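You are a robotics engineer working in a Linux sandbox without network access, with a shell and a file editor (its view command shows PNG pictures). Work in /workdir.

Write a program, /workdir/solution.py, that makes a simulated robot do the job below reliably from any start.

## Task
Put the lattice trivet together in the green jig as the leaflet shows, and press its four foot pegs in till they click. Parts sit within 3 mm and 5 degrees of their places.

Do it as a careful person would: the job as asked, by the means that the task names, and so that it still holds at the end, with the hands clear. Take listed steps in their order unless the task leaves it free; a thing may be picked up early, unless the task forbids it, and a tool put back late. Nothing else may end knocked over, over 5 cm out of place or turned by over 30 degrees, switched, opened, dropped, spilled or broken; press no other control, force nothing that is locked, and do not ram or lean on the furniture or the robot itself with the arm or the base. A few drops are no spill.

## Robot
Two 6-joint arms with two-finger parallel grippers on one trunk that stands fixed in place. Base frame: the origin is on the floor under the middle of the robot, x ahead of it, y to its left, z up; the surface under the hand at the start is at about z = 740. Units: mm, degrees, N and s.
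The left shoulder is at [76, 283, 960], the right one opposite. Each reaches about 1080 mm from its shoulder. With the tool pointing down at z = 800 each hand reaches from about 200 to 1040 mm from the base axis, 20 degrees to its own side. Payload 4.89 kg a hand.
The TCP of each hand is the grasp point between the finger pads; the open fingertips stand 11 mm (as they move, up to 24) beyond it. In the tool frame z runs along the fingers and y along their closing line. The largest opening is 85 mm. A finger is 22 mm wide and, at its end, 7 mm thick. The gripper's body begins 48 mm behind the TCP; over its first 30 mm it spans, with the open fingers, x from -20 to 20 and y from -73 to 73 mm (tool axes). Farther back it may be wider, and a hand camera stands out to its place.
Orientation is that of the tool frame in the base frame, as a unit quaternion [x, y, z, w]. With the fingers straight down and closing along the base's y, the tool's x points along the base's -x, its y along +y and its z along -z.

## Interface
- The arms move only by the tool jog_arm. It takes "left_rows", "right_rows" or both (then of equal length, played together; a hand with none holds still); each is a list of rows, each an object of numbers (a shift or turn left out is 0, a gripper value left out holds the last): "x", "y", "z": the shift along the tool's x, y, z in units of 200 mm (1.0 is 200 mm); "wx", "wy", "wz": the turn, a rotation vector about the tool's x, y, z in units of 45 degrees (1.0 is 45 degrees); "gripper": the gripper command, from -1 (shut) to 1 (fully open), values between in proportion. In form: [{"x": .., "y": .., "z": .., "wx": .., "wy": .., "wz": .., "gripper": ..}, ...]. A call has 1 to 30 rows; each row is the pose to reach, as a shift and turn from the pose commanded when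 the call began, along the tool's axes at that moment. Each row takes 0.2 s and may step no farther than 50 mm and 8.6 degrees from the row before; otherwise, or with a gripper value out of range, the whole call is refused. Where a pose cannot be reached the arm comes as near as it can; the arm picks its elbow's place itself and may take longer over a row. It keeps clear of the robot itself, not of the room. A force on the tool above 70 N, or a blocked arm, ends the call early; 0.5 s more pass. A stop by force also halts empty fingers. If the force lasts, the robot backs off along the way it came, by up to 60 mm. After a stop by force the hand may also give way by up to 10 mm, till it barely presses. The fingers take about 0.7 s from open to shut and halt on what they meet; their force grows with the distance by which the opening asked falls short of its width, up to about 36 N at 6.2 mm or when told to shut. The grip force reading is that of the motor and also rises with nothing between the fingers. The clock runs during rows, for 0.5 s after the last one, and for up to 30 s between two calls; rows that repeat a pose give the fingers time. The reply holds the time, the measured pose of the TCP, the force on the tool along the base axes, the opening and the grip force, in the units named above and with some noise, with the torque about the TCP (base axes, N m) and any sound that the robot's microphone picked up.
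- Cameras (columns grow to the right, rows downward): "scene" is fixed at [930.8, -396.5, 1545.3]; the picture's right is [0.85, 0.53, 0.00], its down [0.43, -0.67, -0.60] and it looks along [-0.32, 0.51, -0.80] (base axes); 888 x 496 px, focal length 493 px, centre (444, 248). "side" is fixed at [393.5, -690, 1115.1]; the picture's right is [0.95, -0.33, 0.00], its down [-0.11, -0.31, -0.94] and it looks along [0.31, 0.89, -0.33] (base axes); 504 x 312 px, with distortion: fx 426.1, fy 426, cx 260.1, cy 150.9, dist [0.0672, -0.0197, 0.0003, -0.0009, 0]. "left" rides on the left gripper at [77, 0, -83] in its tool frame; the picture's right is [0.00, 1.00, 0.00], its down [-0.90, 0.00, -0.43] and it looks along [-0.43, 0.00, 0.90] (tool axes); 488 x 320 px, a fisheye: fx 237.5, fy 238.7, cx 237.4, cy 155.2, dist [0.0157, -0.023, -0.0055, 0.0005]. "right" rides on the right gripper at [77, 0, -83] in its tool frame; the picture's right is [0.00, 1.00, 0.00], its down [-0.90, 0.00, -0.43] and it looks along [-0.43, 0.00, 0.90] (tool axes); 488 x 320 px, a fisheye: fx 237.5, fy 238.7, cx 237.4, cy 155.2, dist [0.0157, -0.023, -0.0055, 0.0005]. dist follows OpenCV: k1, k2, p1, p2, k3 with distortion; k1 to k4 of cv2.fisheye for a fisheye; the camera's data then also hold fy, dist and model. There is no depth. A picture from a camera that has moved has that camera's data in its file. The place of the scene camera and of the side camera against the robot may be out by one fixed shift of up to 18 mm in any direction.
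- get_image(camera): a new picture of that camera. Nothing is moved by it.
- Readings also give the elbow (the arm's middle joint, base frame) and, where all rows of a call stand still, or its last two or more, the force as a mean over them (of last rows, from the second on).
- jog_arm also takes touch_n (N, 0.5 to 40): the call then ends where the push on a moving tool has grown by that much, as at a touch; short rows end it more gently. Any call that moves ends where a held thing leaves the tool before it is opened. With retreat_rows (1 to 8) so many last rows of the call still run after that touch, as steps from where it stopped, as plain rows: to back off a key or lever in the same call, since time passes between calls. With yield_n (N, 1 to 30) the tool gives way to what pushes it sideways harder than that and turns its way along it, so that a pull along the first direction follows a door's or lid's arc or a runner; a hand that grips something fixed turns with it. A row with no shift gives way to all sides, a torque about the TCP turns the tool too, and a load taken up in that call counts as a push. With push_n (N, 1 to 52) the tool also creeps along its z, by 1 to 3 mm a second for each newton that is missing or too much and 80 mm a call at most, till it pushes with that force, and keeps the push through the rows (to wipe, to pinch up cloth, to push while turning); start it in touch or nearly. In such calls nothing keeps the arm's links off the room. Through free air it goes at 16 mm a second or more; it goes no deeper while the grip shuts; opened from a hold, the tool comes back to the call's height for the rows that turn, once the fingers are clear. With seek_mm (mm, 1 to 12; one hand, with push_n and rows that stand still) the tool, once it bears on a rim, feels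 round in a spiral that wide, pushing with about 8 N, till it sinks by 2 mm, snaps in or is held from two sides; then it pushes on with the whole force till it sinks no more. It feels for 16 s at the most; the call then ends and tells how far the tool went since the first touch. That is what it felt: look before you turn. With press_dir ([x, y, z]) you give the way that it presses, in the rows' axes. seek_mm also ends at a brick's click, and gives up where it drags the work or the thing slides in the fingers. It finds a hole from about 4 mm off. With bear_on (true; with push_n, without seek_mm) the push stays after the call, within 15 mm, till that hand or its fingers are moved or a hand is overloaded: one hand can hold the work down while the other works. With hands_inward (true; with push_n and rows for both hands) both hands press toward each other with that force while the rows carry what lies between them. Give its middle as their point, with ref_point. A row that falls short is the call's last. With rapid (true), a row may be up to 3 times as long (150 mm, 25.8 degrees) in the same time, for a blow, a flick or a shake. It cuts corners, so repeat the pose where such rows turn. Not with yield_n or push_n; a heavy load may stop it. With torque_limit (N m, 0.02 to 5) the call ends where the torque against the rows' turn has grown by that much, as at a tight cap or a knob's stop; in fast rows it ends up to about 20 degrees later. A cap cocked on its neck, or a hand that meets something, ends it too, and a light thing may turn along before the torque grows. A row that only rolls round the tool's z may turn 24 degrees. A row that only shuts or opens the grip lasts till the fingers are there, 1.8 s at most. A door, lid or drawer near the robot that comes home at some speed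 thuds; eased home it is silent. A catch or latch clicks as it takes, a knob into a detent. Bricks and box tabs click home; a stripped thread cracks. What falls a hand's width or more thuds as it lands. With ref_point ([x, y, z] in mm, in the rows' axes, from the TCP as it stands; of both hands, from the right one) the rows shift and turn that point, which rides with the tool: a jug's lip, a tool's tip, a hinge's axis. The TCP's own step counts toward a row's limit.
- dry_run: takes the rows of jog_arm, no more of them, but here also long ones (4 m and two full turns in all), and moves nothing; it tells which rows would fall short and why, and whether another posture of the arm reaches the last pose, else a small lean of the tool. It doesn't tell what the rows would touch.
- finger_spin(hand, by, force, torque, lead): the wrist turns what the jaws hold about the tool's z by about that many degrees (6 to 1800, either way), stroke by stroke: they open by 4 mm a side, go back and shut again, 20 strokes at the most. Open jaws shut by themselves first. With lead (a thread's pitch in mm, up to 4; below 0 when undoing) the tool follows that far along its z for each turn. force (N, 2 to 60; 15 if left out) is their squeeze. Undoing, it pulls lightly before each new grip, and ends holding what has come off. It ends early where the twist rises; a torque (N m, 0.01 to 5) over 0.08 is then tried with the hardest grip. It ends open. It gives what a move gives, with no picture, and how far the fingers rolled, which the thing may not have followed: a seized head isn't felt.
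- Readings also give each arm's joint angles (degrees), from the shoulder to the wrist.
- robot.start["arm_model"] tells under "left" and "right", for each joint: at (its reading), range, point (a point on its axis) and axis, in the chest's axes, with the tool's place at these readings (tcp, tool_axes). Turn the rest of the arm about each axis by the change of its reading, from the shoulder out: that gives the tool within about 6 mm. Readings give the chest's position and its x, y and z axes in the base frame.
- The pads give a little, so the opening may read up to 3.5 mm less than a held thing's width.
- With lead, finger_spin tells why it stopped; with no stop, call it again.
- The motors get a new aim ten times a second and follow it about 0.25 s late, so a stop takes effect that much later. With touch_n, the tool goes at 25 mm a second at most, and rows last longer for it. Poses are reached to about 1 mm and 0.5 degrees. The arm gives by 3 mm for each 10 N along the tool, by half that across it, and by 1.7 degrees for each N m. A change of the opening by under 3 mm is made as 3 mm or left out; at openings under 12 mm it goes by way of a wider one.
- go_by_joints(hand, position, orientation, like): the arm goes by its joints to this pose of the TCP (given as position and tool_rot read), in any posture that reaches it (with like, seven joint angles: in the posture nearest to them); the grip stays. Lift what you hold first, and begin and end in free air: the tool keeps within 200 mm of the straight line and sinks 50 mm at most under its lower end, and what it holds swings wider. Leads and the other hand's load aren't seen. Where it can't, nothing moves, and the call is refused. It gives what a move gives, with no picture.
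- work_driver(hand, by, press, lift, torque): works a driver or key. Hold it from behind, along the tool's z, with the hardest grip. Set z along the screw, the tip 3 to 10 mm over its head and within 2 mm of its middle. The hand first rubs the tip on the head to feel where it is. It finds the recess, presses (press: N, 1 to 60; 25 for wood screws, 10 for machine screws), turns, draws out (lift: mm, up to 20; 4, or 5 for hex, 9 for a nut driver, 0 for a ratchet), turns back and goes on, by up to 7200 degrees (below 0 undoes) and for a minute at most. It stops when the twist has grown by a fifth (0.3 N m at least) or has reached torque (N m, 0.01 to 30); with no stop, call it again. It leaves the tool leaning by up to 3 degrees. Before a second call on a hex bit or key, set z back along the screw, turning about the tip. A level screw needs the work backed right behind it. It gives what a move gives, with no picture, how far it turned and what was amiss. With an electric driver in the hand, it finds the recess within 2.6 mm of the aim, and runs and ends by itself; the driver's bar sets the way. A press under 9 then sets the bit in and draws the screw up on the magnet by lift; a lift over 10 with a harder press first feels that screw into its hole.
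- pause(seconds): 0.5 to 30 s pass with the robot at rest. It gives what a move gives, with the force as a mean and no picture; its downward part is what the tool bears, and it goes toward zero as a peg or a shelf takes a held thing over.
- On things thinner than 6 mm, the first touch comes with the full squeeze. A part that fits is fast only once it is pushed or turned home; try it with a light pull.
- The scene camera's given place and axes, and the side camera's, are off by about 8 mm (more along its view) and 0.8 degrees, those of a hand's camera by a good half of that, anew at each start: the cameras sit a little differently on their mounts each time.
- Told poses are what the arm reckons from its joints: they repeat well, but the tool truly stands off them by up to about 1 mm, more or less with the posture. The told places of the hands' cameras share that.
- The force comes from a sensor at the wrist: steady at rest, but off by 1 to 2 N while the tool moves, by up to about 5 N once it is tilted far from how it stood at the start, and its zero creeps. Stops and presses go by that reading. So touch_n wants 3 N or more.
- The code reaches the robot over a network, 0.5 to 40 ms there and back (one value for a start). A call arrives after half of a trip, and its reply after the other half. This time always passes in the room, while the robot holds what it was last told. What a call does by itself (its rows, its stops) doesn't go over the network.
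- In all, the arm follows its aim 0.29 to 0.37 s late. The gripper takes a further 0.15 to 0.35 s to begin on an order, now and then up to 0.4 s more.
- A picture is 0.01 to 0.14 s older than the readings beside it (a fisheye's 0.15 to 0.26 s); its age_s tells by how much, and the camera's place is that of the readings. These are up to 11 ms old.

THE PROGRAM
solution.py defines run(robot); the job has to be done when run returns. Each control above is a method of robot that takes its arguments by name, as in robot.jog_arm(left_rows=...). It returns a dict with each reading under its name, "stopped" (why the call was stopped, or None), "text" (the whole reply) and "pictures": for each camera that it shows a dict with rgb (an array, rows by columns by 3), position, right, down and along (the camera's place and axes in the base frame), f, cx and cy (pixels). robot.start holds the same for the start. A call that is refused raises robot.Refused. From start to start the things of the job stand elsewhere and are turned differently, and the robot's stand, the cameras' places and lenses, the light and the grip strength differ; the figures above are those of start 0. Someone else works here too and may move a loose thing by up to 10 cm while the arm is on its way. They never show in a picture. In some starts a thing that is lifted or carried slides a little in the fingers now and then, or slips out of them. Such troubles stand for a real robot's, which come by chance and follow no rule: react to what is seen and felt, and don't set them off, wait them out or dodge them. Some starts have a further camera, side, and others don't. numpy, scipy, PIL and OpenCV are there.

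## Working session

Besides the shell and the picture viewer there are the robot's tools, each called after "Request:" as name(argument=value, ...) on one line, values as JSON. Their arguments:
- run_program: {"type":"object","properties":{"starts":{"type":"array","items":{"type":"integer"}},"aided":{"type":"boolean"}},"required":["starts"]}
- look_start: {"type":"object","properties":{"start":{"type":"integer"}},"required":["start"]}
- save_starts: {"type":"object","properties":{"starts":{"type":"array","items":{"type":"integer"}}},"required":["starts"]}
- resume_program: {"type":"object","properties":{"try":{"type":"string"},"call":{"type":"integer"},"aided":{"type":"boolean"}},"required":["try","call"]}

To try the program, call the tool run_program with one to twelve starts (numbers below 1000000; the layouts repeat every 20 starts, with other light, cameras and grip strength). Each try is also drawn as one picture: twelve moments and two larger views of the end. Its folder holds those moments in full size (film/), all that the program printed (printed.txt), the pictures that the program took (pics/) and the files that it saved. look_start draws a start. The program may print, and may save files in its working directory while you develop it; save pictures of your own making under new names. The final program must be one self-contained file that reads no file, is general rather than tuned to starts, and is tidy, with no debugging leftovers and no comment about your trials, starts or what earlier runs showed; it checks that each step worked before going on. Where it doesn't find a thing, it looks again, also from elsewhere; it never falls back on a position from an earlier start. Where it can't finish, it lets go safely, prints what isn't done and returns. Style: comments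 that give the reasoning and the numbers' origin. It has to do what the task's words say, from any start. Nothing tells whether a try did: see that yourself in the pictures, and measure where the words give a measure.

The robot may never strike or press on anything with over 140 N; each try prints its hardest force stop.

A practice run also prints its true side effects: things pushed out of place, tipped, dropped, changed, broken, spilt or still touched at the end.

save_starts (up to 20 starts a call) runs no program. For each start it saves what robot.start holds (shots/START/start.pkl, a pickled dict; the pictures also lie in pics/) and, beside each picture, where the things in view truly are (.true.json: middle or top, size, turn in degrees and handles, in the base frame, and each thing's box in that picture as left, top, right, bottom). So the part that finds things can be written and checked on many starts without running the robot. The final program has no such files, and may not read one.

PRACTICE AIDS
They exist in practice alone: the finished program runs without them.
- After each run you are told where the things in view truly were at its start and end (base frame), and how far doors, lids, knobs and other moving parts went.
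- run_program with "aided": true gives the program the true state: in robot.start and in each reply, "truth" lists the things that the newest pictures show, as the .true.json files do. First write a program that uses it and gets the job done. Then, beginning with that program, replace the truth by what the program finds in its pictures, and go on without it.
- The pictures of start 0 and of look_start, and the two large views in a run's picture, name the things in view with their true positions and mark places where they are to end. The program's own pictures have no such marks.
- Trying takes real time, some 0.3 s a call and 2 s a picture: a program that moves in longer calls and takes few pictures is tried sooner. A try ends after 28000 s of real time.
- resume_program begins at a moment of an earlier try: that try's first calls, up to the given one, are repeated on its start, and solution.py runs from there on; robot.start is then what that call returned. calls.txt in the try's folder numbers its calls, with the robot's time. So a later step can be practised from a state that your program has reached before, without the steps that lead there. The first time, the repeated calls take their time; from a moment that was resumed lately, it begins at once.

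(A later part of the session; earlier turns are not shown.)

```bash
cd /workdir && ls && ls dev src && wc -l src/*.py solution.py && awk 'length>100 {print FILENAME": "FNR": "$0}' src/*.py
```

```text
__pycache__
dev
pics
runs
shots
solution.py
src
start0
dev:
arm.py
bench.py
build.sh
cam0.py
chain.py
d_job_old.py
dbg.py
ebench.py
ed.py
episodes.py
exp1.py
exp2.py
exp3.py
explore_lib.py
fbench.py
fshow.py
gain.py
gl.py
ibench.py
lbench.py
log.sh
mont.py
off.py
sab.py
sbench.py
show.py
sol.py
t1.py
t10.py
t11.py
t12.py
t13.py
t14.py
t15.py
t16.py
t17.py
t18.py
t19.py
t2.py
t20.py
t21.py
t22.py
t23.py
t24.py
t25.py
t26.py
t27.py
t28.py
t29.py
t3.py
t4.py
t5.py
t6.py
t7.py
t8.py
t9.py
tbench.py
vis.py
x1.py

src:
a_model.py
b_vision.py
c_arm.py
d_plan.py
e_job.py
   279 src/a_model.py
   364 src/b_vision.py
   211 src/c_arm.py
   256 src/d_plan.py
   699 src/e_job.py
  1787 solution.py
  3596 total
src/c_arm.py: 76:             self.heard = reply.get('heard') or ''; self.heard and print('      heard', self.heard)  #DBG
src/c_arm.py: 146:         print('    grip %.1f' % self.gap, self.held.p, 'force', self.reply[self.side + '_gripper_force'])  #DBG
src/c_arm.py: 167:         view.truth = reply.get('truth'); view.picture = reply['pictures'][self.side]; view.gap = self.gap; view.keys = list(reply)  #DBG
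src/d_plan.py: 106:     for face, short, heading in itertools.product((0, 90, -90, 180), (0, 14, 28), (90, -90, 0, 180)):
src/e_job.py: 210:         print('calib', arm.side, x, len(sights), 'rms %.2f' % np.sqrt(np.mean(misses(x) ** 2)))  #DBG
src/e_job.py: 239:             drawn > 100 and shown < 0.1 * drawn and print('      seated?', part.name, part.place.p[:2], '%.0f of %.0f' % (shown, drawn))  #DBG
src/e_job.py: 254:             (better and moved or shown < 0) and print('      loose', slat.name, '%.2f %.0f of %.0f' % (support, shown, drawn), better, slat.pose.p - before.p)  #DBG
src/e_job.py: 293:         print('    identify', stuff, '%.2f' % support, '%.0f/%.0f' % (shown, drawn), self.say(part, views), 'roll %.0f' % roll_of(part.pose), stuff != 'peg' and hole_contrast(views, self.scene(), part))  #DBG
src/e_job.py: 358:             found = views and spots(views, self.scene(), stuff, levels, point[:2], [half] * 2, floor)
src/e_job.py: 359:             print('    spots', [('%.2f' % s, np.round(self.jig.pose.inv()(p.p))) for s, p in found[:4]])  #DBG
src/e_job.py: 397:             print('    pick', '%.0f/%.0f' % (shown, drawn), arm.side, angles_of((part.pose @ grasp).R), grasp.p, opening, 'moved', (before.inv() @ part.pose).vector(), '%.2f' % support, self.say(part, views))  #DBG
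src/e_job.py: 444:             print('      load', len(shifts), (part.pose.p - grasped.p) @ axes, turn_of(part.pose.R @ grasped.R.T) @ axes, '%.2f' % support, self.say(part, [view]), 'gap', arm.gap)  #DBG
src/e_job.py: 502:                 print('    touch', attempt, wiggle, '%.1f %.1f' % (t1, left), (arm.pose.p - tool.p)[:2], arm.heard)  #DBG
src/e_job.py: 526:         print('    hand over', giver.side, angles_of(poses[0].R), np.round(poses[0].p), np.round(poses[1].p))  #DBG
src/e_job.py: 544:         print('    put down', angles_of(tool.R), np.round(self.jig.pose.inv()(tool(arm.held.p))))  #DBG
src/e_job.py: 586:         print('    press %.1f' % left, arm.gap, arm.reply[arm.side + '_contact_force'], arm.reply['stopped'])  #DBG
```

```bash
cd /workdir && cat dev/build.sh && cat src/a_model.py
```

```text
#!/bin/bash
# build.sh            -> final solution.py
# build.sh FILE...    -> with #DBG lines and the given harness files appended
cd /workdir
if [ $# -eq 0 ]; then cat src/[a-z]_*.py | grep -v '#DBG$' > solution.py; else cat src/[a-z]_*.py "$@" > solution.py; fi
cat src/[a-z]_*.py > dev/sol.py
python3 -m py_compile solution.py && wc -l solution.py
"""Put the lattice trivet together in its jig and press the four foot pegs in.

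The leaflet's order: drilled walnut slats into the outer grooves, notches up;
plain walnut slats into the inner ones; plain maple slats across the inner
notches, notches down; drilled maple slats across the outer ones; a peg into
each corner.

The parts fit with about 0.5 mm to spare on a side, less than the arms and the
cameras are true to. So the program keeps a model of the kit, draws it as a
hand camera should see it, and shifts each part until its edges lie on those in
the picture. A held part and its place are measured in the same picture, where
the camera's error cancels. Touch then tells whether the part went in.

Units are mm, degrees and N.
"""
import copy
import functools
import itertools

import cv2
import numpy as np
from scipy.optimize import least_squares
from scipy.spatial.transform import Rotation


# ------------------------------------------------------------------ geometry

def turn(x=0.0, y=0.0, z=0.0):
    """The matrix of a rotation vector."""
    return cv2.Rodrigues(np.radians([x, y, z]))[0]


def turn_of(matrix):
    """The rotation vector of a matrix."""
    return Rotation.from_matrix(matrix).as_rotvec(degrees=True)


def wrap(angle, period=360):
    return (angle + period / 2) % period - period / 2


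class Pose:
    """A frame: a @ b chains two, and calling one maps points out of it."""

    def __init__(self, p=(0, 0, 0), R=np.eye(3)):
        self.p, self.R = np.array(p, float), np.array(R, float)

    def __matmul__(self, other):
        return Pose(self(other.p), self.R @ other.R)

    def __call__(self, points):
        return np.asarray(points, float) @ self.R.T + self.p

    def inv(self):
        return Pose(-self.R.T @ self.p, self.R.T)

    def vector(self):
        return np.r_[self.p, turn_of(self.R)]

    def nudged(self, vector):
        """Shifted and turned along its own axes."""
        return self @ Pose(vector[:3], turn(*vector[3:]))

    def turned(self, x=0.0, y=0.0, z=0.0):
        return self @ Pose(R=turn(x, y, z))

    def raised(self, dz):
        return Pose(self.p + (0, 0, dz), self.R)

    def backed(self, far):
        """A tool's pose, drawn back along its fingers."""
        return self @ Pose((0, 0, -far))

    def yaw(self):
        return np.degrees(np.arctan2(self.R[1, 0], self.R[0, 0]))

    def levelled(self, z):
        """Upright, with the same heading, at height z."""
        return Pose((*self.p[:2], z), turn(z=self.yaw()))


DOWN = np.diag([-1.0, 1.0, -1.0])       # fingers down, camera toward the robot


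def attitude(yaw=0.0, lean=0.0, roll=0.0):
    """A tool's orientation. A lean above 0 lowers the camera's side."""
    return turn(z=yaw) @ turn(roll, -lean) @ DOWN


def angles_of(R):
    """The yaw, lean and roll that `attitude` takes to give R."""
    q = Rotation.from_matrix(R @ DOWN).as_quat()
    yaw = wrap(2 * np.degrees(np.arctan2(q[2], q[3])))
    tilt = turn_of(turn(z=-yaw) @ R @ DOWN)
    return np.array([yaw, -tilt[1], tilt[0]])


def between(a, b, shares):
    """Tool poses from a to b. The yaw never passes 180, where the wrist ends."""
    first, last = angles_of(a.R), angles_of(b.R)
    return [Pose(a.p + t * (b.p - a.p), attitude(*(first + t * (last - first))))
            for t in shares]


def grid(*axes):
    return np.array(list(itertools.product(*axes)), float)


# ------------------------------------------------------------------- the kit
# Sizes are those of the kit's parts, measured in close pictures of them.

PITCH = 46.0                                    # from one groove or notch to the next
LINES = PITCH * np.array([-1.5, -0.5, 0.5, 1.5])
LENGTH, WIDTH, HEIGHT = 180.0, 18.0, 20.0       # a slat
NOTCH, HOLE = 19.2, 4.5                         # notch's width, hole's radius
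JIG, JIG_HEIGHT = 197.6, 13.0
GROOVE_LENGTH, GROOVE_WIDTH, GROOVE_DEPTH = 181.0, 18.9, 4.7
HEAD, HEAD_HEIGHT = 7.8, 12.0                   # a peg's head: radius, height
STEM, STEM_LENGTH = 4.0, 17.0
BOARD_X, BOARD_Y = (-118, 202), (-390, 390)     # the kit's board, from the jig
BOARD_HEIGHT, RACK_HEIGHT = 19.0, 14.0
LEAFLET = 220.0                                 # its foot stands just beyond this x
RACKED = 23.0                                   # a racked peg's head over the board
TABLE = 740.0                                   # roughly; the task gives it

# Places in the jig's frame, whose origin is the middle of its top. A slat's
# origin is its middle, with x along it; a peg's is the middle of its head.
SLAT_Z = HEIGHT / 2 - GROOVE_DEPTH
PEG_Z = SLAT_Z + HEIGHT / 2 + HEAD_HEIGHT / 2
STEPS = (
    [('walnut', abs(x) > PITCH, Pose((x, 0, SLAT_Z), turn(z=90))) for x in LINES[[0, 3, 1, 2]]]
    + [('maple', abs(y) > PITCH, Pose((0, y, SLAT_Z))) for y in LINES[[2, 1, 3, 0]]]
    + [('peg', False, Pose((x, y, PEG_Z))) for y in LINES[[0, 3]] for x in LINES[[3, 0]]])

# How far above its seat each kind of part first meets the rim of its place,
# and from how far above it the place surely guides it.
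ENTRY = {'walnut': GROOVE_DEPTH, 'maple': HEIGHT, 'peg': STEM_LENGTH}
GUIDED = {'walnut': 3, 'maple': 5, 'peg': 11}

# The colour of a top face, and how bright a side face is beside it. A slat's sides are lit
# by the board, which makes them redder.
COLOURS = {'board': ((165, 138, 102), 0.6),
           'jig': ((80, 122, 96), 0.3),
           'walnut': ((72, 48, 42), (0.5, 0.44, 0.37)),
           'maple': ((235, 227, 198), (0.53, 0.47, 0.41)),
           'peg': ((130, 84, 38), 1.0),
           'rack': ((195, 168, 120), 0.55),
           'batten': ((195, 168, 120), 0.55),
           'hand': ((25, 25, 25), 1.0),
           'leaflet': ((200, 190, 180), 1.0)}


class Solid:
    """A box, or the upright cylinder in it. One that is only known roughly names its `mask`."""

    def __init__(self, x, y, z, cylinder=False, mask=None, holes=()):
        self.lo, self.hi = np.sort([x, y, z], axis=1).T.astype(float)
        self.cylinder, self.mask, self.holes = cylinder, mask, holes
        self.corners = grid(x, y, z)
        self.points = grid(*np.linspace(self.lo, self.hi, 4).T)


def both(half):
    return -half, half


def lands(length, cut):
    """What is left of a length between four cuts."""
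    edges = np.ravel([LINES - cut / 2, LINES + cut / 2], 'F')
    return np.r_[-length / 2, edges, length / 2].reshape(-1, 2)


@functools.lru_cache(None)
def shape(stuff, drilled):
    if stuff == 'jig':
        whole, top = both(JIG / 2), (-GROOVE_DEPTH, 0)
        solids = [Solid(whole, whole, (-JIG_HEIGHT, -GROOVE_DEPTH))]
        solids += [Solid(x, y, top)
                   for x, y in itertools.product(lands(GROOVE_LENGTH, GROOVE_WIDTH), repeat=2)]
        for side in both(1):
            rim = side * GROOVE_LENGTH / 2, side * JIG / 2
            solids += [Solid(whole, rim, top), Solid(rim, whole, top)]
            # The jig has 1.2 mm of play between four battens, so they say nothing of its place.
            batten, low = (side * 100, side * 112), (-JIG_HEIGHT, -5)
            solids += [Solid(batten, both(70), low, mask='batten'),
                       Solid(both(70), batten, low, mask='batten')]
        return solids
    if stuff == 'board':                        # in the jig's frame
        table = -JIG_HEIGHT - BOARD_HEIGHT
        # The leaflet is as pale as maple and pictures every part: mask whatever lies that way.
        return [Solid(BOARD_X, BOARD_Y, (table, -JIG_HEIGHT)),
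                Solid((LEAFLET, 1000), both(600), (table - 1, table), mask='leaflet')]
    if stuff == 'rack':                         # the piece of it round one peg
        return [Solid(both(12), both(25), (-RACK_HEIGHT, 0))]
    if stuff == 'peg':                          # both its ends are bevelled
        top, tip = HEAD_HEIGHT / 2, -HEAD_HEIGHT / 2 - STEM_LENGTH
        return [Solid(both(r), both(r), z, cylinder=True) for r, z in (
            (HEAD - 1.3, (top - 1, top)), (HEAD - 0.6, (top - 2, top - 1)), (HEAD, (-top, top - 2)),
            (STEM, (tip + 3, -top)), (STEM - 1.5, (tip, tip + 3)))]
    notched = HEIGHT / 2 if stuff == 'walnut' else -HEIGHT / 2
    spine = Solid(both(LENGTH / 2), both(WIDTH / 2), (-notched, 0),
                  holes=LINES[[0, 3]] if drilled else ())
    return [spine] + [Solid(x, both(WIDTH / 2), (0, notched)) for x in lands(LENGTH, NOTCH)]


class Part:
    """A thing of the model. `place` is its pose in the jig, once it is seated."""

    def __init__(self, stuff, pose):
        self.stuff, self.pose, self.place = stuff, pose, None
        self.drilled, self.holes_seen = False, 0.0      # the verdict, and the evidence for it

    @property
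    def solids(self):
        return shape(self.stuff, self.drilled)

    @property
    def name(self):
        return name_of(self.stuff, self.drilled)

    def outline(self):
        """Points round the part, in its own frame, no more than 10 mm apart."""
        if self.stuff != 'peg':
            return grid(np.linspace(*both(LENGTH / 2), 19), both(WIDTH / 2), both(HEIGHT / 2))
        ring = np.array([turn(z=a)[:, 0] for a in range(0, 360, 30)])
        top = HEAD_HEIGHT / 2
        return np.vstack([ring * r + (0, 0, z)
                          for r, z in ((HEAD, top), (HEAD, -top), (STEM, -top - STEM_LENGTH))])


def name_of(stuff, drilled):
    if stuff == 'peg':
        return 'foot peg'
    return f"{'drilled' if drilled else 'plain'} {stuff} slat"


# ------------------------------------------------------------------ the hand

FINGER, FINGER_THICKNESS = 22.0, 7.5


def tip_of(gap):
    """How far the fingertips stand beyond the TCP: they swing back as they open."""
    return float(np.interp(gap, [20, 45, 65, 85], [24, 22.5, 18, 11]))


class Hand:
    """The gripper as its own camera sees it, with a margin."""

    stuff = 'hand'

    def __init__(self, pose, gap):
        self.pose, tip, half = pose, tip_of(gap), gap / 2
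        self.solids = [Solid(both(30), both(45), (-90, -48), mask='hand')]
        for x, y, z in ((11, (half, half + 7.5), (tip - 38, tip)),
                        (9, (half + 5, half + 16), (tip - 40, tip - 8)),
                        (14, (half + 1, half + 30), (tip - 55, tip - 33)),
                        (20, (half * 0.6, half + 20), (-70, tip - 50)),
                        (14, (half + 15, half * 0.4 + 58), (-70, tip - 45))):
            self.solids += [Solid(both(x), side * np.array(y), z, mask='hand') for side in both(1)]


@functools.lru_cache(None)
def hand_points(gap):
    """Where the hand would touch something first, in the tool's frame."""
    tip, half = tip_of(gap), gap / 2
    across = np.linspace(*both(FINGER / 2), 5)
    pads = half, half + FINGER_THICKNESS
    one_side = np.vstack([
        grid(across, pads, (tip, tip - 10, tip - 20)),
        grid(across, [half + 15], [tip - 25]),                      # finger's back
        grid((-14, 0, 14), [half + 30], [tip - 42]),                # its joint
        grid((-20, 0, 20), [half * 0.3 + 60], (-60, -80)),          # the knuckle
        grid((-38, 0, 38), (0, 38), (-95, -150)),                   # the body
        grid((-58,), (0, 20), (-83,)),                              # the box on its back
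        [(x, y, z) for x, z in ((77, -79), (99, -90)) for y in (0, 14)]])       # the camera
    return np.vstack([one_side, one_side * (1, -1, 1)])
```

```bash
cd /workdir && cat src/b_vision.py src/c_arm.py
```

```text
# -------------------------------------------------------------------- seeing

MASKED, NOBODY = 62, 63         # owners of a drawn pixel that are no part's index


class View:
    """One picture and the camera that took it."""

    ray_tables = {}

    def __init__(self, picture):
        self.rgb = np.asarray(picture['rgb'], np.float32)
        axes = np.array([picture[k] for k in ('right', 'down', 'along')], float).T
        u, _, vt = np.linalg.svd(axes)      # they are told rounded, so square them up
        self.pose = Pose(picture['position'], u @ vt)
        self.focal = np.array([picture['f'], picture.get('fy', picture['f'])])
        self.centre = np.array([picture['cx'], picture['cy']])
        # The lens, as a table of the picture's radius for each angle off its axis.
        k = np.r_[picture.get('dist', []), np.zeros(5)]
        self.angles = a = np.radians(np.linspace(0, 75, 1500))
        if picture.get('model') == 'fisheye':
            radii = a * np.polyval(np.r_[k[3::-1], 1], a * a)
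        else:
            radii = np.tan(a) * np.polyval([k[4], k[1], k[0], 1], np.tan(a) ** 2)
        self.radii = np.maximum.accumulate(radii)
        # Four jittered rays a pixel, so that drawn edges move by less than a pixel.
        lens = self.rgb.shape, *self.focal, *self.centre, *k
        if lens not in self.ray_tables:
            h, w = self.rgb.shape[:2]
            uv = np.dstack(np.meshgrid(np.arange(2 * w), np.arange(2 * h))) / 2 - 0.25
            uv += np.random.default_rng(0).uniform(-0.25, 0.25, uv.shape)
            self.ray_tables[lens] = self.rays(uv).astype(np.float32)
        self.fine_rays = self.ray_tables[lens]
        self.hand = []

    def project(self, points):
        q = (np.asarray(points, float) - self.pose.p) @ self.pose.R
        r = np.maximum(np.hypot(q[..., 0], q[..., 1]), 1e-9)
        radius = np.interp(np.arctan2(r, q[..., 2]), self.angles, self.radii, right=10)
        return q[..., :2] * (radius / r)[..., None] * self.focal + self.centre

    def rays(self, uv):
        m = (uv - self.centre) / self.focal
        r = np.maximum(np.linalg.norm(m, axis=-1), 1e-9)
        a = np.interp(r, self.radii, self.angles)
        return np.concatenate([m * (np.sin(a) / r)[..., None], np.cos(a)[..., None]], -1)

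    def lit(self):
        """The pixels inside the lens's image circle, which is dark from 57 degrees on."""
        return self.fine_rays[::2, ::2, 2] > np.cos(np.radians(55))

    def window(self, points, margin):
        """The part of the view round these points, or None where they are outside it."""
        uv, size = self.project(points), self.rgb.shape[1::-1]
        u0, v0 = np.clip(uv.min(0) - margin, 0, size).astype(int)
        u1, v1 = np.clip(uv.max(0) + margin, 0, size).astype(int)
        if min(u1 - u0, v1 - v0) < margin:
            return None
        cut = copy.copy(self)
        cut.rgb, cut.centre = self.rgb[v0:v1, u0:u1], self.centre - (u0, v0)
        cut.fine_rays = self.fine_rays[2 * v0:2 * v1, 2 * u0:2 * u1]
        return cut


def sample(image, uv, outside=None):
    uv = uv.astype(np.float32)
    border = cv2.BORDER_REPLICATE if outside is None else cv2.BORDER_CONSTANT
    return cv2.remap(image, uv[..., 0], uv[..., 1], cv2.INTER_LINEAR,
                     borderMode=border, borderValue=[outside or 0] * 3)


def hit(solid, eye, rays):
    """Where rays enter a solid: how far, whether at all, and through which axis's face."""
    with np.errstate(divide='ignore', invalid='ignore'):
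        slabs = [(np.float32(lo - e) / d, np.float32(hi - e) / d)
                 for lo, hi, e, d in zip(solid.lo, solid.hi, eye, rays)]
        near, far = [np.minimum(*t) for t in slabs], [np.maximum(*t) for t in slabs]
        if solid.cylinder:
            a, b = rays[0] ** 2 + rays[1] ** 2, eye[0] * rays[0] + eye[1] * rays[1]
            root = np.sqrt(b * b - a * (eye[0] ** 2 + eye[1] ** 2 - solid.hi[0] ** 2))
            near[0] = near[1] = (-b - root) / a
            far[0] = far[1] = (-b + root) / a
        t = np.maximum(np.maximum(near[0], near[1]), near[2])
        met = (t < np.minimum(np.minimum(far[0], far[1]), far[2])) & (t > 0)
    return t, met, np.where(t == near[2], 2, np.where(t == near[1], 1, 0))


def draw(view, parts):
    """The model as this view should show it; at twice the size, its depth and owners."""
    h, w = view.fine_rays.shape[:2]
    depth, owner = np.full((h, w), 2000, np.float32), np.full((h, w), NOBODY, np.int32)
    colour = np.tile(np.float32(COLOURS['board'][0]), (h, w, 1))
    for index, part in enumerate(parts + view.hand):
        camera = part.pose.inv() @ view.pose
        eye = camera.p.astype(np.float32)
        uv = view.project(part.pose([solid.points for solid in part.solids])) * 2
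        starts = np.clip(uv.min(1) - 8, 0, (w, h)).astype(int)
        ends = np.clip(uv.max(1) + 8, 0, (w, h)).astype(int)
        for solid, (u0, v0), (u1, v1) in zip(part.solids, starts, ends):
            if u0 >= u1 or v0 >= v1:
                continue
            area = np.s_[v0:v1, u0:u1]
            rays = cv2.split(cv2.transform(view.fine_rays[area], camera.R))
            t, met, axis = hit(solid, eye, rays)
            met &= t < depth[area]
            t, axis = t[met], axis[met]
            tint, side = COLOURS[solid.mask or part.stuff]
            shade = (side + np.subtract(1, side) * part.pose.R[2, :, None] ** 2)[axis]
            for x in solid.holes:
                off = np.hypot(eye[0] + t * rays[0][met] - x, eye[1] + t * rays[1][met])
                shade[(axis == 2) & (off < HOLE)] = 0.2
            depth[area][met], colour[area][met] = t, shade * tint
            owner[area][met] = MASKED if solid.mask else index
    return cv2.resize(colour, None, fx=0.5, fy=0.5, interpolation=cv2.INTER_AREA), depth, owner


def usable(view, owner, depth=0, distance=0):
    """Pixels in the image circle that are 4 px clear of what is masked, or well in front of it."""
    masked = np.where(owner == MASKED, depth, np.inf)[::2, ::2].astype(np.float32)
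    return view.lit() & (cv2.erode(masked, np.ones((9, 9))) > distance + 15)


def points_of(parts):
    return np.vstack([part.pose(solid.points) for part in parts for solid in part.solids])


def match_edges(view, wanted, others, reach):
    """Find the drawn edges of the wanted parts in the picture, within `reach` pixels.

    Gives the number of edge points, and for those found: the point in the room,
    the edge's normal, where it is seen, and which of its sides is the brighter.
    """
    view = view.window(points_of(wanted), reach + 14)
    if view is None:
        return 0, None
    drawn, depth, owner = draw(view, wanted + others)
    drawn = cv2.GaussianBlur(drawn, None, 0.9)              # about the lens's blur
    # An edge belongs to the nearest thing beside it. Depth and owner go into one number for that.
    nearest = cv2.erode((np.round(depth * 20) * 64 + owner).astype(np.float32), np.ones((5, 5)))
    distance, whose = np.divmod(nearest[::2, ::2].astype(np.int64), 64)
    gx, gy = cv2.Sobel(drawn, -1, 1, 0) / 8, cv2.Sobel(drawn, -1, 0, 1) / 8
    xx, yy, xy = [cv2.blur(g.sum(2), (5, 5)) for g in (gx * gx, gy * gy, gx * gy)]
    power = np.sqrt((gx * gx + gy * gy).sum(2))
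    no_corner = np.hypot(xx - yy, 2 * xy) > 0.75 * (xx + yy)
    edge = (power > 6) & no_corner & (whose < len(wanted))
    edge &= usable(view, owner, depth, distance / 20)
    v, u = np.add(np.nonzero(edge[5:-5, 5:-5]), 5)
    if not len(u):
        return 0, None
    angle = np.arctan2(2 * xy[v, u], xx[v, u] - yy[v, u]) / 2
    uv, normal = np.c_[u, v].astype(float), np.c_[np.cos(angle), np.sin(angle)]
    crest = sample(power, uv[:, None] + normal[:, None] * [[-1], [0], [1]]).argmax(1) == 1
    if not crest.any():
        return 0, None
    u, v, uv, normal = u[crest], v[crest], uv[crest], normal[crest]

    def slopes(image, count):
        """The colour's slope across each edge, in half-pixel steps.

        Shadows can turn a step in brightness round, but hardly one in hue, so that counts more.
        """
        line = uv[:, None] + normal[:, None] * (np.arange(-count - 1, count + 2) / 2)[:, None]
        along = normal[:, None, ::-1] * (1, -1)
        profile = sum(sample(image, line + step * along) for step in (-1, 0, 1)) / 3
        slope, grey = profile[:, 2:] - profile[:, :-2], profile.mean(1, keepdims=True) + 1
        grey /= np.linalg.norm(grey, axis=2, keepdims=True)
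        return slope - 0.7 * grey * (slope * grey).sum(2, keepdims=True)

    # Slide the drawn slope, dimmed to the light at that spot, along the one that is seen.
    half, steps = 6, 2 * reach
    light = cv2.GaussianBlur(view.rgb.sum(2), None, 7) / cv2.GaussianBlur(drawn.sum(2), None, 7)
    model = slopes(drawn, half) * light[v, u, None, None].clip(0.15, 2)
    seen = np.lib.stride_tricks.sliding_window_view(slopes(view.rgb, half + steps), 2 * half + 1, 1)
    taper = np.hanning(2 * half + 3)[1:-1, None].astype(np.float32)
    overlap = np.einsum('nscw,nwc->ns', seen, model * taper)
    size = np.sqrt((model * model * taper).sum((1, 2)))[:, None] + 1e-6
    energy = np.einsum('nscw,w->ns', seen * seen, taper[:, 0])
    likeness = overlap / size / np.sqrt(energy + (0.15 * size) ** 2)
    rank = likeness * (overlap / size ** 2).clip(1e-3, 1) ** 0.25       # faint edges count less
    best, each = rank[:, 1:-1].argmax(1) + 1, np.arange(len(uv))
    before, peak, after = (rank[each, best + step] for step in (-1, 0, 1))
    fine = np.clip((before - after) / np.minimum(2 * (before - 2 * peak + after), -1e-9), -1, 1)
    found = (likeness[each, best] > 0.6) & (peak >= before) & (peak >= after)
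    points = view.pose(view.rays(uv) * distance[v, u, None] / 20)
    goal = uv + normal * ((best - steps + fine) / 2)[:, None]
    # A straight edge runs along an axis of its part. A normal that is off that, as beside
    # a crossing edge, would seem to tell where the part lies along it.
    runs = view.project(points[:, None] + wanted[0].pose.R.T) - uv[:, None]
    runs /= np.linalg.norm(runs, axis=2, keepdims=True) + 1e-9
    askew = np.einsum('nak,nk->na', runs, normal)
    axis = each, np.abs(askew).argmin(1)
    normal = normal - (askew[axis] * (np.abs(askew[axis]) < 0.3))[:, None] * runs[axis]
    brighter = np.tanh(model[:, half].sum(1) / 10)
    return len(uv), (view, points[found], normal[found], goal[found], brighter[found])


def fit(views, scene, part, sigma, reaches, riders=(), axes=None):
    """Move a part, and those riding on it, until their edges lie on the pictures'.

    `sigma` says how far it may be off now: three shifts and three turns along its
    own axes, or along `axes`. Gives the share of the edge points that end within 0.8 px.
    """
    wanted = [part, *riders]
    others = [other for other in scene if other not in wanted]
    start = part.pose if axes is None else Pose(part.pose.p, axes)
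    seats = [start.inv() @ each.pose for each in wanted]
    # The seventh unknown is how far bright bleeds into dark, in pixels.
    sigma, x = np.r_[np.maximum(sigma, 1e-3), 0.3], np.zeros(7)
    for reach in reaches:
        counts, matches = zip(*[match_edges(view, wanted, others, reach) for view in views])
        edges = [(view, start.nudged(x[:6]).inv()(points), *rest)
                 for view, points, *rest in filter(None, matches)]
        if sum(len(edge[1]) for edge in edges) < 8:
            return 0.0

        def misses(x):
            pose = start.nudged(x[:6])
            return np.concatenate([
                ((view.project(pose(points)) - goal) * normal).sum(1) - x[6] * brighter
                for view, points, normal, goal, brighter in edges])

        for scale in reach / np.array([2, 4, 6, 6]):        # ever stricter with strays
            miss = misses(x)
            slope = np.array([(misses(x + step) - miss) / 0.01 for step in np.eye(7) * 0.01])
            weight = 1 / (1 + (miss / scale) ** 2) / 1.5 ** 2       # 1.5 px: neighbours err alike
            x -= np.linalg.solve(slope * weight @ slope.T + np.diag(sigma ** -2),
                                 slope @ (weight * miss) + x / sigma ** 2)
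        for each, seat in zip(wanted, seats):
            each.pose = start.nudged(x[:6]) @ seat
    return float((np.abs(misses(x)) < 0.8).sum() / sum(counts))


def looks_like(rgb, stuff):
    """From -1 (surely not) to 1, for each pixel.

    Colours are compared with the board's, as logarithms of ratios, which shadows
    change little. Each limit lies midway between the kit's materials and is
    divided by their spread.
    """
    log = np.log(cv2.GaussianBlur(rgb, None, 0.8) + 1) - np.log(np.float32(COLOURS['board'][0]))
    light = log[..., 1]
    red, blue = log[..., 0] - light, log[..., 2] - light
    # The table, and the board in bright light, are as pale as maple in shade. But they are wider.
    wide = cv2.morphologyEx(cv2.blur(blue - red, (5, 5)), cv2.MORPH_OPEN, np.ones((33, 33))).clip(0)
    tests = {'jig': ((-0.25 - red) / 0.08, (0.33 - blue) / 0.08, (light + 1.8) / 0.3),
             'walnut': ((red + 0.4 * blue - 0.06) / 0.04, (-0.4 - light) / 0.2),
             'maple': ((blue - red - wide - 0.1) / 0.05, (red + 0.36) / 0.05,
                       (light + 0.55) / 0.15),
             'peg': ((0.25 * light - blue - 0.12) / 0.1, (red + 0.06 * light - 0.11) / 0.04)}[stuff]
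    return np.clip(np.min(tests, axis=0), -1, 1)


def unexplained(view, scene, stuff):
    """Like `looks_like`, but 0 where the view is blocked or the model has that stuff."""
    _, _, owner = draw(view, scene)
    theirs = np.isin(owner[::2, ::2], [i for i, part in enumerate(scene) if part.stuff == stuff])
    known = cv2.dilate(theirs.astype(np.uint8), np.ones((5, 5))) > 0
    seen = looks_like(view.rgb, stuff)
    return np.where(known, np.minimum(seen, 0), seen) * usable(view, owner)


def spots(views, scene, stuff, levels, middle, half, floor=None):
    """Where the views show something of that stuff and size which the model lacks.

    The views are laid onto level planes, where they agree only at the thing's own
    height, and searched with its footprint. Things look larger on lower planes, so
    with a `floor` those too low to lie on it are left out. Gives the scores (1 is a perfect
    match) and poses of its top face, best first.
    """
    size, rim, yaws, cell = {'jig': ((JIG, JIG), 20, range(-45, 45, 3), 4.0),
                             'peg': ((12, 12), 10, (0,), 2.0)}.get(
        stuff, ((LENGTH, WIDTH), 10, range(-90, 90, 3), 2.0))
    x, y = np.meshgrid(*[np.arange(m - h, m + h, cell) for m, h in zip(middle, half)])
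    maps = [unexplained(view, scene, stuff).astype(np.float32) for view in views]
    span = np.ceil((np.hypot(*size) / 2 + rim) / cell)
    near = np.dstack(np.meshgrid(*[np.arange(-span, span + 1) * cell] * 2))
    best, where = np.full(x.shape, -1.0), np.zeros((*x.shape, 2))
    for z in levels:
        plane = np.dstack([x, y, np.full_like(x, z)])
        laid = [sample(m, view.project(plane), outside=0) for m, view in zip(maps, views)]
< truncated lines 281-293 >
...      pose = Pose((x[at], y[at], where[at][0]), turn(z=where[at][1]))
        found.append((best[at], pose))
        local = pose.inv()(np.dstack([x, y, np.zeros_like(x)]))[..., :2]
        best[(np.abs(local) < np.add(size, (0, 4)) * 0.75 + 6).all(2)] = -1
    return found


def agreement(views, scene, part):
    """How much better the pictures are explained with the part in the model than without it.

    Gives that and the part's drawn area, in square mm a view. The first is about half
    the second where the part is there, and as far below 0 where it isn't.
    """
    others = [other for other in scene if other is not part]
    total = area = 0.0
    for view in views:
        view = view.window(points_of([part]), 14)
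        if view is None:
            continue
        drawn, depth, owner = draw(view, [part] + others)
        if not np.any(owner == 0):
            continue
        pixel_area = np.median(depth[owner == 0]) ** 2 / view.focal.prod()
        weight = np.float32(usable(view, owner) * pixel_area)
        seen = np.log(cv2.GaussianBlur(view.rgb, None, 0.7) + 8)
        for sign, model in ((-1, drawn), (1, draw(view, others)[0])):
            miss = seen - np.log(cv2.GaussianBlur(model, None, 1.1) + 8)
            light = miss.mean(2)
            # Shadows change the light widely and the hue a little; no pixel counts more than once.
            shadow = cv2.blur(light * weight, (61, 61)) / (cv2.blur(weight, (61, 61)) + 1e-6)
            error = ((light - shadow) / 0.5) ** 2 + (((miss - light[..., None]) / 0.2) ** 2).sum(2)
            total += sign * (weight * error / (1 + error)).sum()
        area += weight[owner[::2, ::2] == 0].sum()
    return total / len(views), area / len(views)


def hole_contrast(views, scene, slat):
    """How much darker the slat is where its holes would be than round them, as a logarithm.

    None where no view shows those spots.
    """
    others = [other for other in scene if other is not slat]
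    face = 0 if slat.stuff == 'walnut' else HEIGHT / 2      # a walnut's holes are in its notches
    ring = np.array([turn(z=a)[:, 0] for a in range(0, 360, 15)])
    discs = np.array([np.vstack([ring * r for r in radii]) for radii in ((1.5, 3), (6.2, 7.5))])
    contrasts, weights = [], []
    for view, x in itertools.product(views, LINES[[0, 3]]):
        points = slat.pose(discs + (x, 0, face))
        cut = view.window(points.reshape(-1, 3), 8)
        if cut is None:
            continue
        _, depth, owner = draw(cut, [slat] + others)
        uv, distance = cut.project(points), np.linalg.norm(points - cut.pose.p, axis=2)
        clear = (sample(usable(cut, owner).astype(np.float32), uv, outside=0) > 0.9) & (
            np.abs(sample(depth, uv * 2 + 0.5) - distance) < 2)
        if clear.mean(1).min() > 0.5:
            light = np.log(sample(cut.rgb.mean(2), uv) + 2)
            inner, outer = (row[ok].mean() for row, ok in zip(light, clear))
            contrasts.append(outer - inner)
            weights.append(distance.mean() ** -4)           # near views resolve it much better
    return float(np.average(contrasts, weights=weights)) if contrasts else None


def fit_best(views, scene, part, guesses, sigma, reaches, axes=None):
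    """Fit a part from each guess (a weight and a pose), keep the best, and give its support."""
    results = []
    for weight, part.pose in guesses:
        support = fit(views, scene, part, sigma, reaches, axes=axes)
        gain = max(agreement(views, scene, part)[0], 1) if len(guesses) > 1 else 1
        results.append((weight * support * gain, support, part.pose))
    _, support, part.pose = max(results, key=lambda result: result[0])
    return support
# -------------------------------------------------------------------- moving

RELEASED = 28       # an opening that lets go of a slat or a peg
AIR = 18            # how much wider than a part the jaws open to take it
CLEARANCE = 10      # under a carried part: enough if it sags, and only a short fall


class Trouble(Exception):
    """A step failed in a way that another try may mend."""


class Arm:
    """One arm with its gripper and camera. `load` is the part it holds, at `held` in its frame."""

    def __init__(self, robot, side):
        self.robot, self.side, self.sign = robot, side, 1 if side == 'left' else -1
        self.read(robot.start)
        self.partner = self.load = self.held = self.plumb = None
        self.clicked, self.gripped = False, 0       # a peg's click was heard; the load's width
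        self.camera = self.pose.inv() @ View(robot.start['pictures'][side]).pose
        self.gain = np.ones(3)          # the camera's white balance
        self.level = None               # the height of the jig's top, as this arm reckons it
        # Rows count from the commanded pose, which is never told, and the joints stick
        # about 0.5 mm off it. So it is reckoned here, and corrected by a running mean.
        self.aim, self.readings = self.pose, np.ones(6)
        model = robot.start['arm_model'][side]
        chest = Pose(robot.start['chest position'], np.transpose(robot.start['chest axes']))
        real = [i for i, axis in enumerate(model['axis']) if np.any(axis)]
        self.home, self.ranges = np.array(model['at'])[real], np.array(model['range'])[real]
        self.axes = np.array(model['axis'])[real] @ chest.R.T
        self.pivots = chest(model['point'])[real]
        self.home_tool = chest @ Pose(model['tcp'], np.transpose(model['tool_axes']))

    def read(self, reply):
        self.pose = Pose(reply[self.side + '_position'],
                         Rotation.from_quat(reply[self.side + '_tool_rot']).as_matrix())
        self.gap = reply[self.side + '_finger_gap']
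        self.reply = reply  #DBG

    def reaches(self, goal):
        """Whether the arm gets there in its first posture, with room in every joint."""
        if abs(angles_of(goal.R)[0]) > 135:
            return False
        joints = self.home.astype(float)
        for aim in between(self.home_tool, goal, (0.25, 0.5, 0.75, 1, 1, 1, 1)):
            link, axes, pivots = Pose(), [], []
            for axis, pivot, angle in zip(self.axes, self.pivots, joints - self.home):
                axes.append(link.R @ axis)
                pivots.append(link(pivot))
                R = turn(*axis * angle)
                link = link @ Pose(pivot - R @ pivot, R)
            tool = link @ self.home_tool
            # Turns are weighed by the 300 mm from the wrist to the fingers.
            miss = np.r_[aim.p - tool.p, 300 * np.radians(turn_of(aim.R @ tool.R.T))]
            slope = np.c_[np.cross(axes, tool.p - pivots), 300 * np.array(axes)]
            joints += np.degrees(np.linalg.solve(slope @ slope.T + 100 * np.eye(6), slope @ miss))
        room = np.minimum(joints - self.ranges[:, 0], self.ranges[:, 1] - joints)
        # A straight elbow (third joint) or a straight wrist (fifth) makes the arm sluggish.
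        return (np.linalg.norm(miss) < 2 and room.min() > 6 and joints[2] > 22
                and 25 < abs(joints[4]) < 155)

    def play(self, poses, gap=None, touching=False, **options):
        """Go through these poses, one a row. Gives False where a touch ended that early."""
        for first in range(0, len(poses), 30):
            chunk = poses[first:first + 30]
            moves = [(self.aim.inv() @ pose).vector() / ([200] * 3 + [45] * 3) for pose in chunk]
            rows = [dict(zip(('x', 'y', 'z', 'wx', 'wy', 'wz'), move.tolist())) for move in moves]
            if gap is not None:
                rows[0]['gripper'] = gap / 42.5 - 1
            try:
                reply = self.robot.jog_arm(**{self.side + '_rows': rows}, **options)
            except self.robot.Refused as refusal:
                raise Trouble(f'a move was refused: {refusal}') from None
            self.read(reply)
            self.clicked |= 'snap' in str(reply.get('heard'))
            self.heard = reply.get('heard') or ''; self.heard and print('      heard', self.heard)  #DBG
            stopped = reply['stopped']
            self.reckon(chunk, stopped, touching, options)
            lost = 'left the tool' in (stopped or '')       # this may be told a call late
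            if self.load and (lost or self.gap < self.gripped / 2):
                name, self.load.pose = self.load.name, self.pose @ self.held
                self.load = None
                raise Trouble(f'the {name} slipped out of the fingers')
            if stopped and not options and not lost:
                raise Trouble(f'the arm was {stopped}')
            if stopped:
                return False
        return True

    def reckon(self, poses, stopped, touching, options):
        """Work out the commanded pose after a call."""
        if stopped and ('now the measured' in stopped or not options) or 'seek_mm' in options:
            self.aim, self.readings = self.pose, np.zeros(6)
        elif stopped or 'push_n' in options:                # those moves go straight down
            nearest = min(poses[::-1], key=lambda pose: np.linalg.norm(pose.p - self.pose.p))
            last = nearest if stopped else poses[-1]
            self.aim, self.readings[2] = last.raised(self.pose.p[2] - last.p[2]), 0
        elif touching:
            self.aim = poses[-1]
        else:
            aim = poses[-1]
            off = np.r_[self.pose.p - aim.p, turn_of(self.pose.R @ aim.R.T)]
            self.readings = np.minimum(self.readings + 1, 8)
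            self.readings[np.abs(off) > 2.5] = 1            # too far for sticking joints
            off /= self.readings
            self.aim = Pose(aim.p + off[:3], turn(*off[3:]) @ aim.R)

    def go(self, *goals, step=35.0, settle=1, **options):
        """Go straight from goal to goal, `step` mm and at most 7 degrees a row."""
        path = [self.aim]
        for goal in goals:
            far = np.linalg.norm(goal.p - path[-1].p) / step
            round_ = np.linalg.norm(angles_of(goal.R) - angles_of(path[-1].R)) / 7
            count = int(np.ceil(max(far, round_, 1)))
            path += between(path[-1], goal, np.arange(1, count + 1) / count)
        return self.play(path[1:] + path[-1:] * settle, **options)

    def feel(self, goal, force, step=1.5):
        """Creep toward a pose till the push has grown by `force`. Gives whether it did."""
        return not self.go(goal, step=step, settle=0, touching=True, touch_n=force)

    def bear(self, force, wiggle=0):
        """Press straight down, at rest or going round a spiral that wide and back."""
        rows = [self.aim] * 3
        if wiggle:
            radii = wiggle * np.interp(np.arange(28), (0, 14, 20, 27), (0.3, 1, 1, 0))
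            rows = [Pose(self.aim.p + turn(z=50 * i)[:, 0] * radius, self.aim.R)
                    for i, radius in enumerate(radii)] + rows[:2]
        self.play(rows, push_n=force, press_dir=(-self.aim.R[2]).tolist())

    def grip(self, gap):
        self.play([self.aim], gap=gap, touching=True)

    def take(self, part, tool):
        """Bring the open fingers round a part, and shut them."""
        self.go(tool.backed(24), step=8)
        if self.feel(tool, 8, step=4):
            raise Trouble(f'the fingers met something beside the {part.name}')
        self.grip(0)
        if self.gap < STEM:
            raise Trouble(f'the fingers missed the {part.name}')
        self.load, self.gripped = part, self.gap
        self.held = in_jaws(part, self.pose.inv() @ part.pose)
        up = self.pose.R[2]
        self.plumb = turn(y=np.degrees(np.arctan2(up[0], up[2])))
        print('    grip %.1f' % self.gap, self.held.p, 'force', self.reply[self.side + '_gripper_force'])  #DBG

    def release(self, opening=RELEASED, back=30):
        """Ease off, open, and draw back along the fingers."""
        self.go(Pose((*self.aim.p[:2], self.pose.p[2] + 0.5), self.aim.R), touching=True)
        if self.load:
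            self.load.pose, self.load = self.pose @ self.held, None
        self.grip(opening)
        self.go(self.aim.backed(back), step=10)

    def park(self):
        """Draw back to this arm's own side, where the other can't meet it."""
        spot = Pose((450, 400 * self.sign, TABLE + 240), attitude())
        if np.linalg.norm(self.aim.p - spot.p) > 10:
            self.go(self.aim.raised(max(TABLE + 150 - self.aim.p[2], 0)), spot)

    def look(self):
        reply = self.robot.get_image(camera=self.side)
        view = View(reply['pictures'][self.side])
        view.pose = self.pose @ self.camera
        view.hand = [Hand(self.pose, self.gap)]
        view.truth = reply.get('truth'); view.picture = reply['pictures'][self.side]; view.gap = self.gap; view.keys = list(reply)  #DBG
        if self.load:
            self.load.pose = self.pose @ self.held
        return view


class Floor:
    """How high the model stands at each spot, in 1 mm cells, grown sideways by `margin`."""

    HALF = 700

    def __init__(self, jig, parts, margin=0):
        self.jig, self.board = jig.pose, jig.pose.p[2] - JIG_HEIGHT
        self.corner = jig.pose.p[:2] - self.HALF
        self.map = np.full((2 * self.HALF,) * 2, self.board - BOARD_HEIGHT, np.float32)
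        bodies = [part.pose(solid.corners) for part in parts for solid in part.solids]
        for body in sorted(bodies, key=lambda corners: corners[:, 2].max()):
            hull = cv2.convexHull(np.round(body[:, :2] - self.corner).astype(np.int32))
            cv2.fillConvexPoly(self.map, hull, float(body[:, 2].max()))
        self.map = cv2.dilate(self.map, np.ones((2 * margin + 1,) * 2, np.uint8))

    def __call__(self, points):
        cells = np.round(points[..., :2] - self.corner).astype(int).clip(0, 2 * self.HALF - 1)
        # The leaflet leans back behind the board: keep off it with a slope steeper than its own.
        leaflet = self.board - BOARD_HEIGHT + 2 * (self.jig.inv()(points)[..., 0] - LEAFLET)
        return np.maximum(self.map[cells[..., 1], cells[..., 0]], leaflet)

    def clearance(self, points):
        return (points[..., 2] - self(points)).min(-1)

    def bear(self, slat, pose):
        """The pose in which a slat let down here would lie: on its two highest supports."""
        points = slat.outline()
        heights = (self(pose(points)) - pose(points)[:, 2]).reshape(-1, 4).max(1)
        x = points[::4, 0]
        slopes = (heights[x > 0] - heights[x < 0, None]) / (x[x > 0] - x[x < 0, None])
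        middles = heights[x > 0] - slopes * x[x > 0]
        pitch = np.degrees(np.arctan(slopes.flat[middles.argmax()]))
        pitched = turn(*np.cross(pose.R[:, 0], (0, 0, pitch))) @ pose.R
        return Pose(pose.p, pitched).raised(middles.max())

    def allows(self, tool):
        """Whether the wrist doesn't lean out over the board's ends, where a wall may stand."""
        tip, wrist = np.abs(self.jig.inv()(tool([(0, 0, 0), (0, 0, -300)]))[:, 1])
        return wrist < max(tip, BOARD_Y[1]) + 30
```

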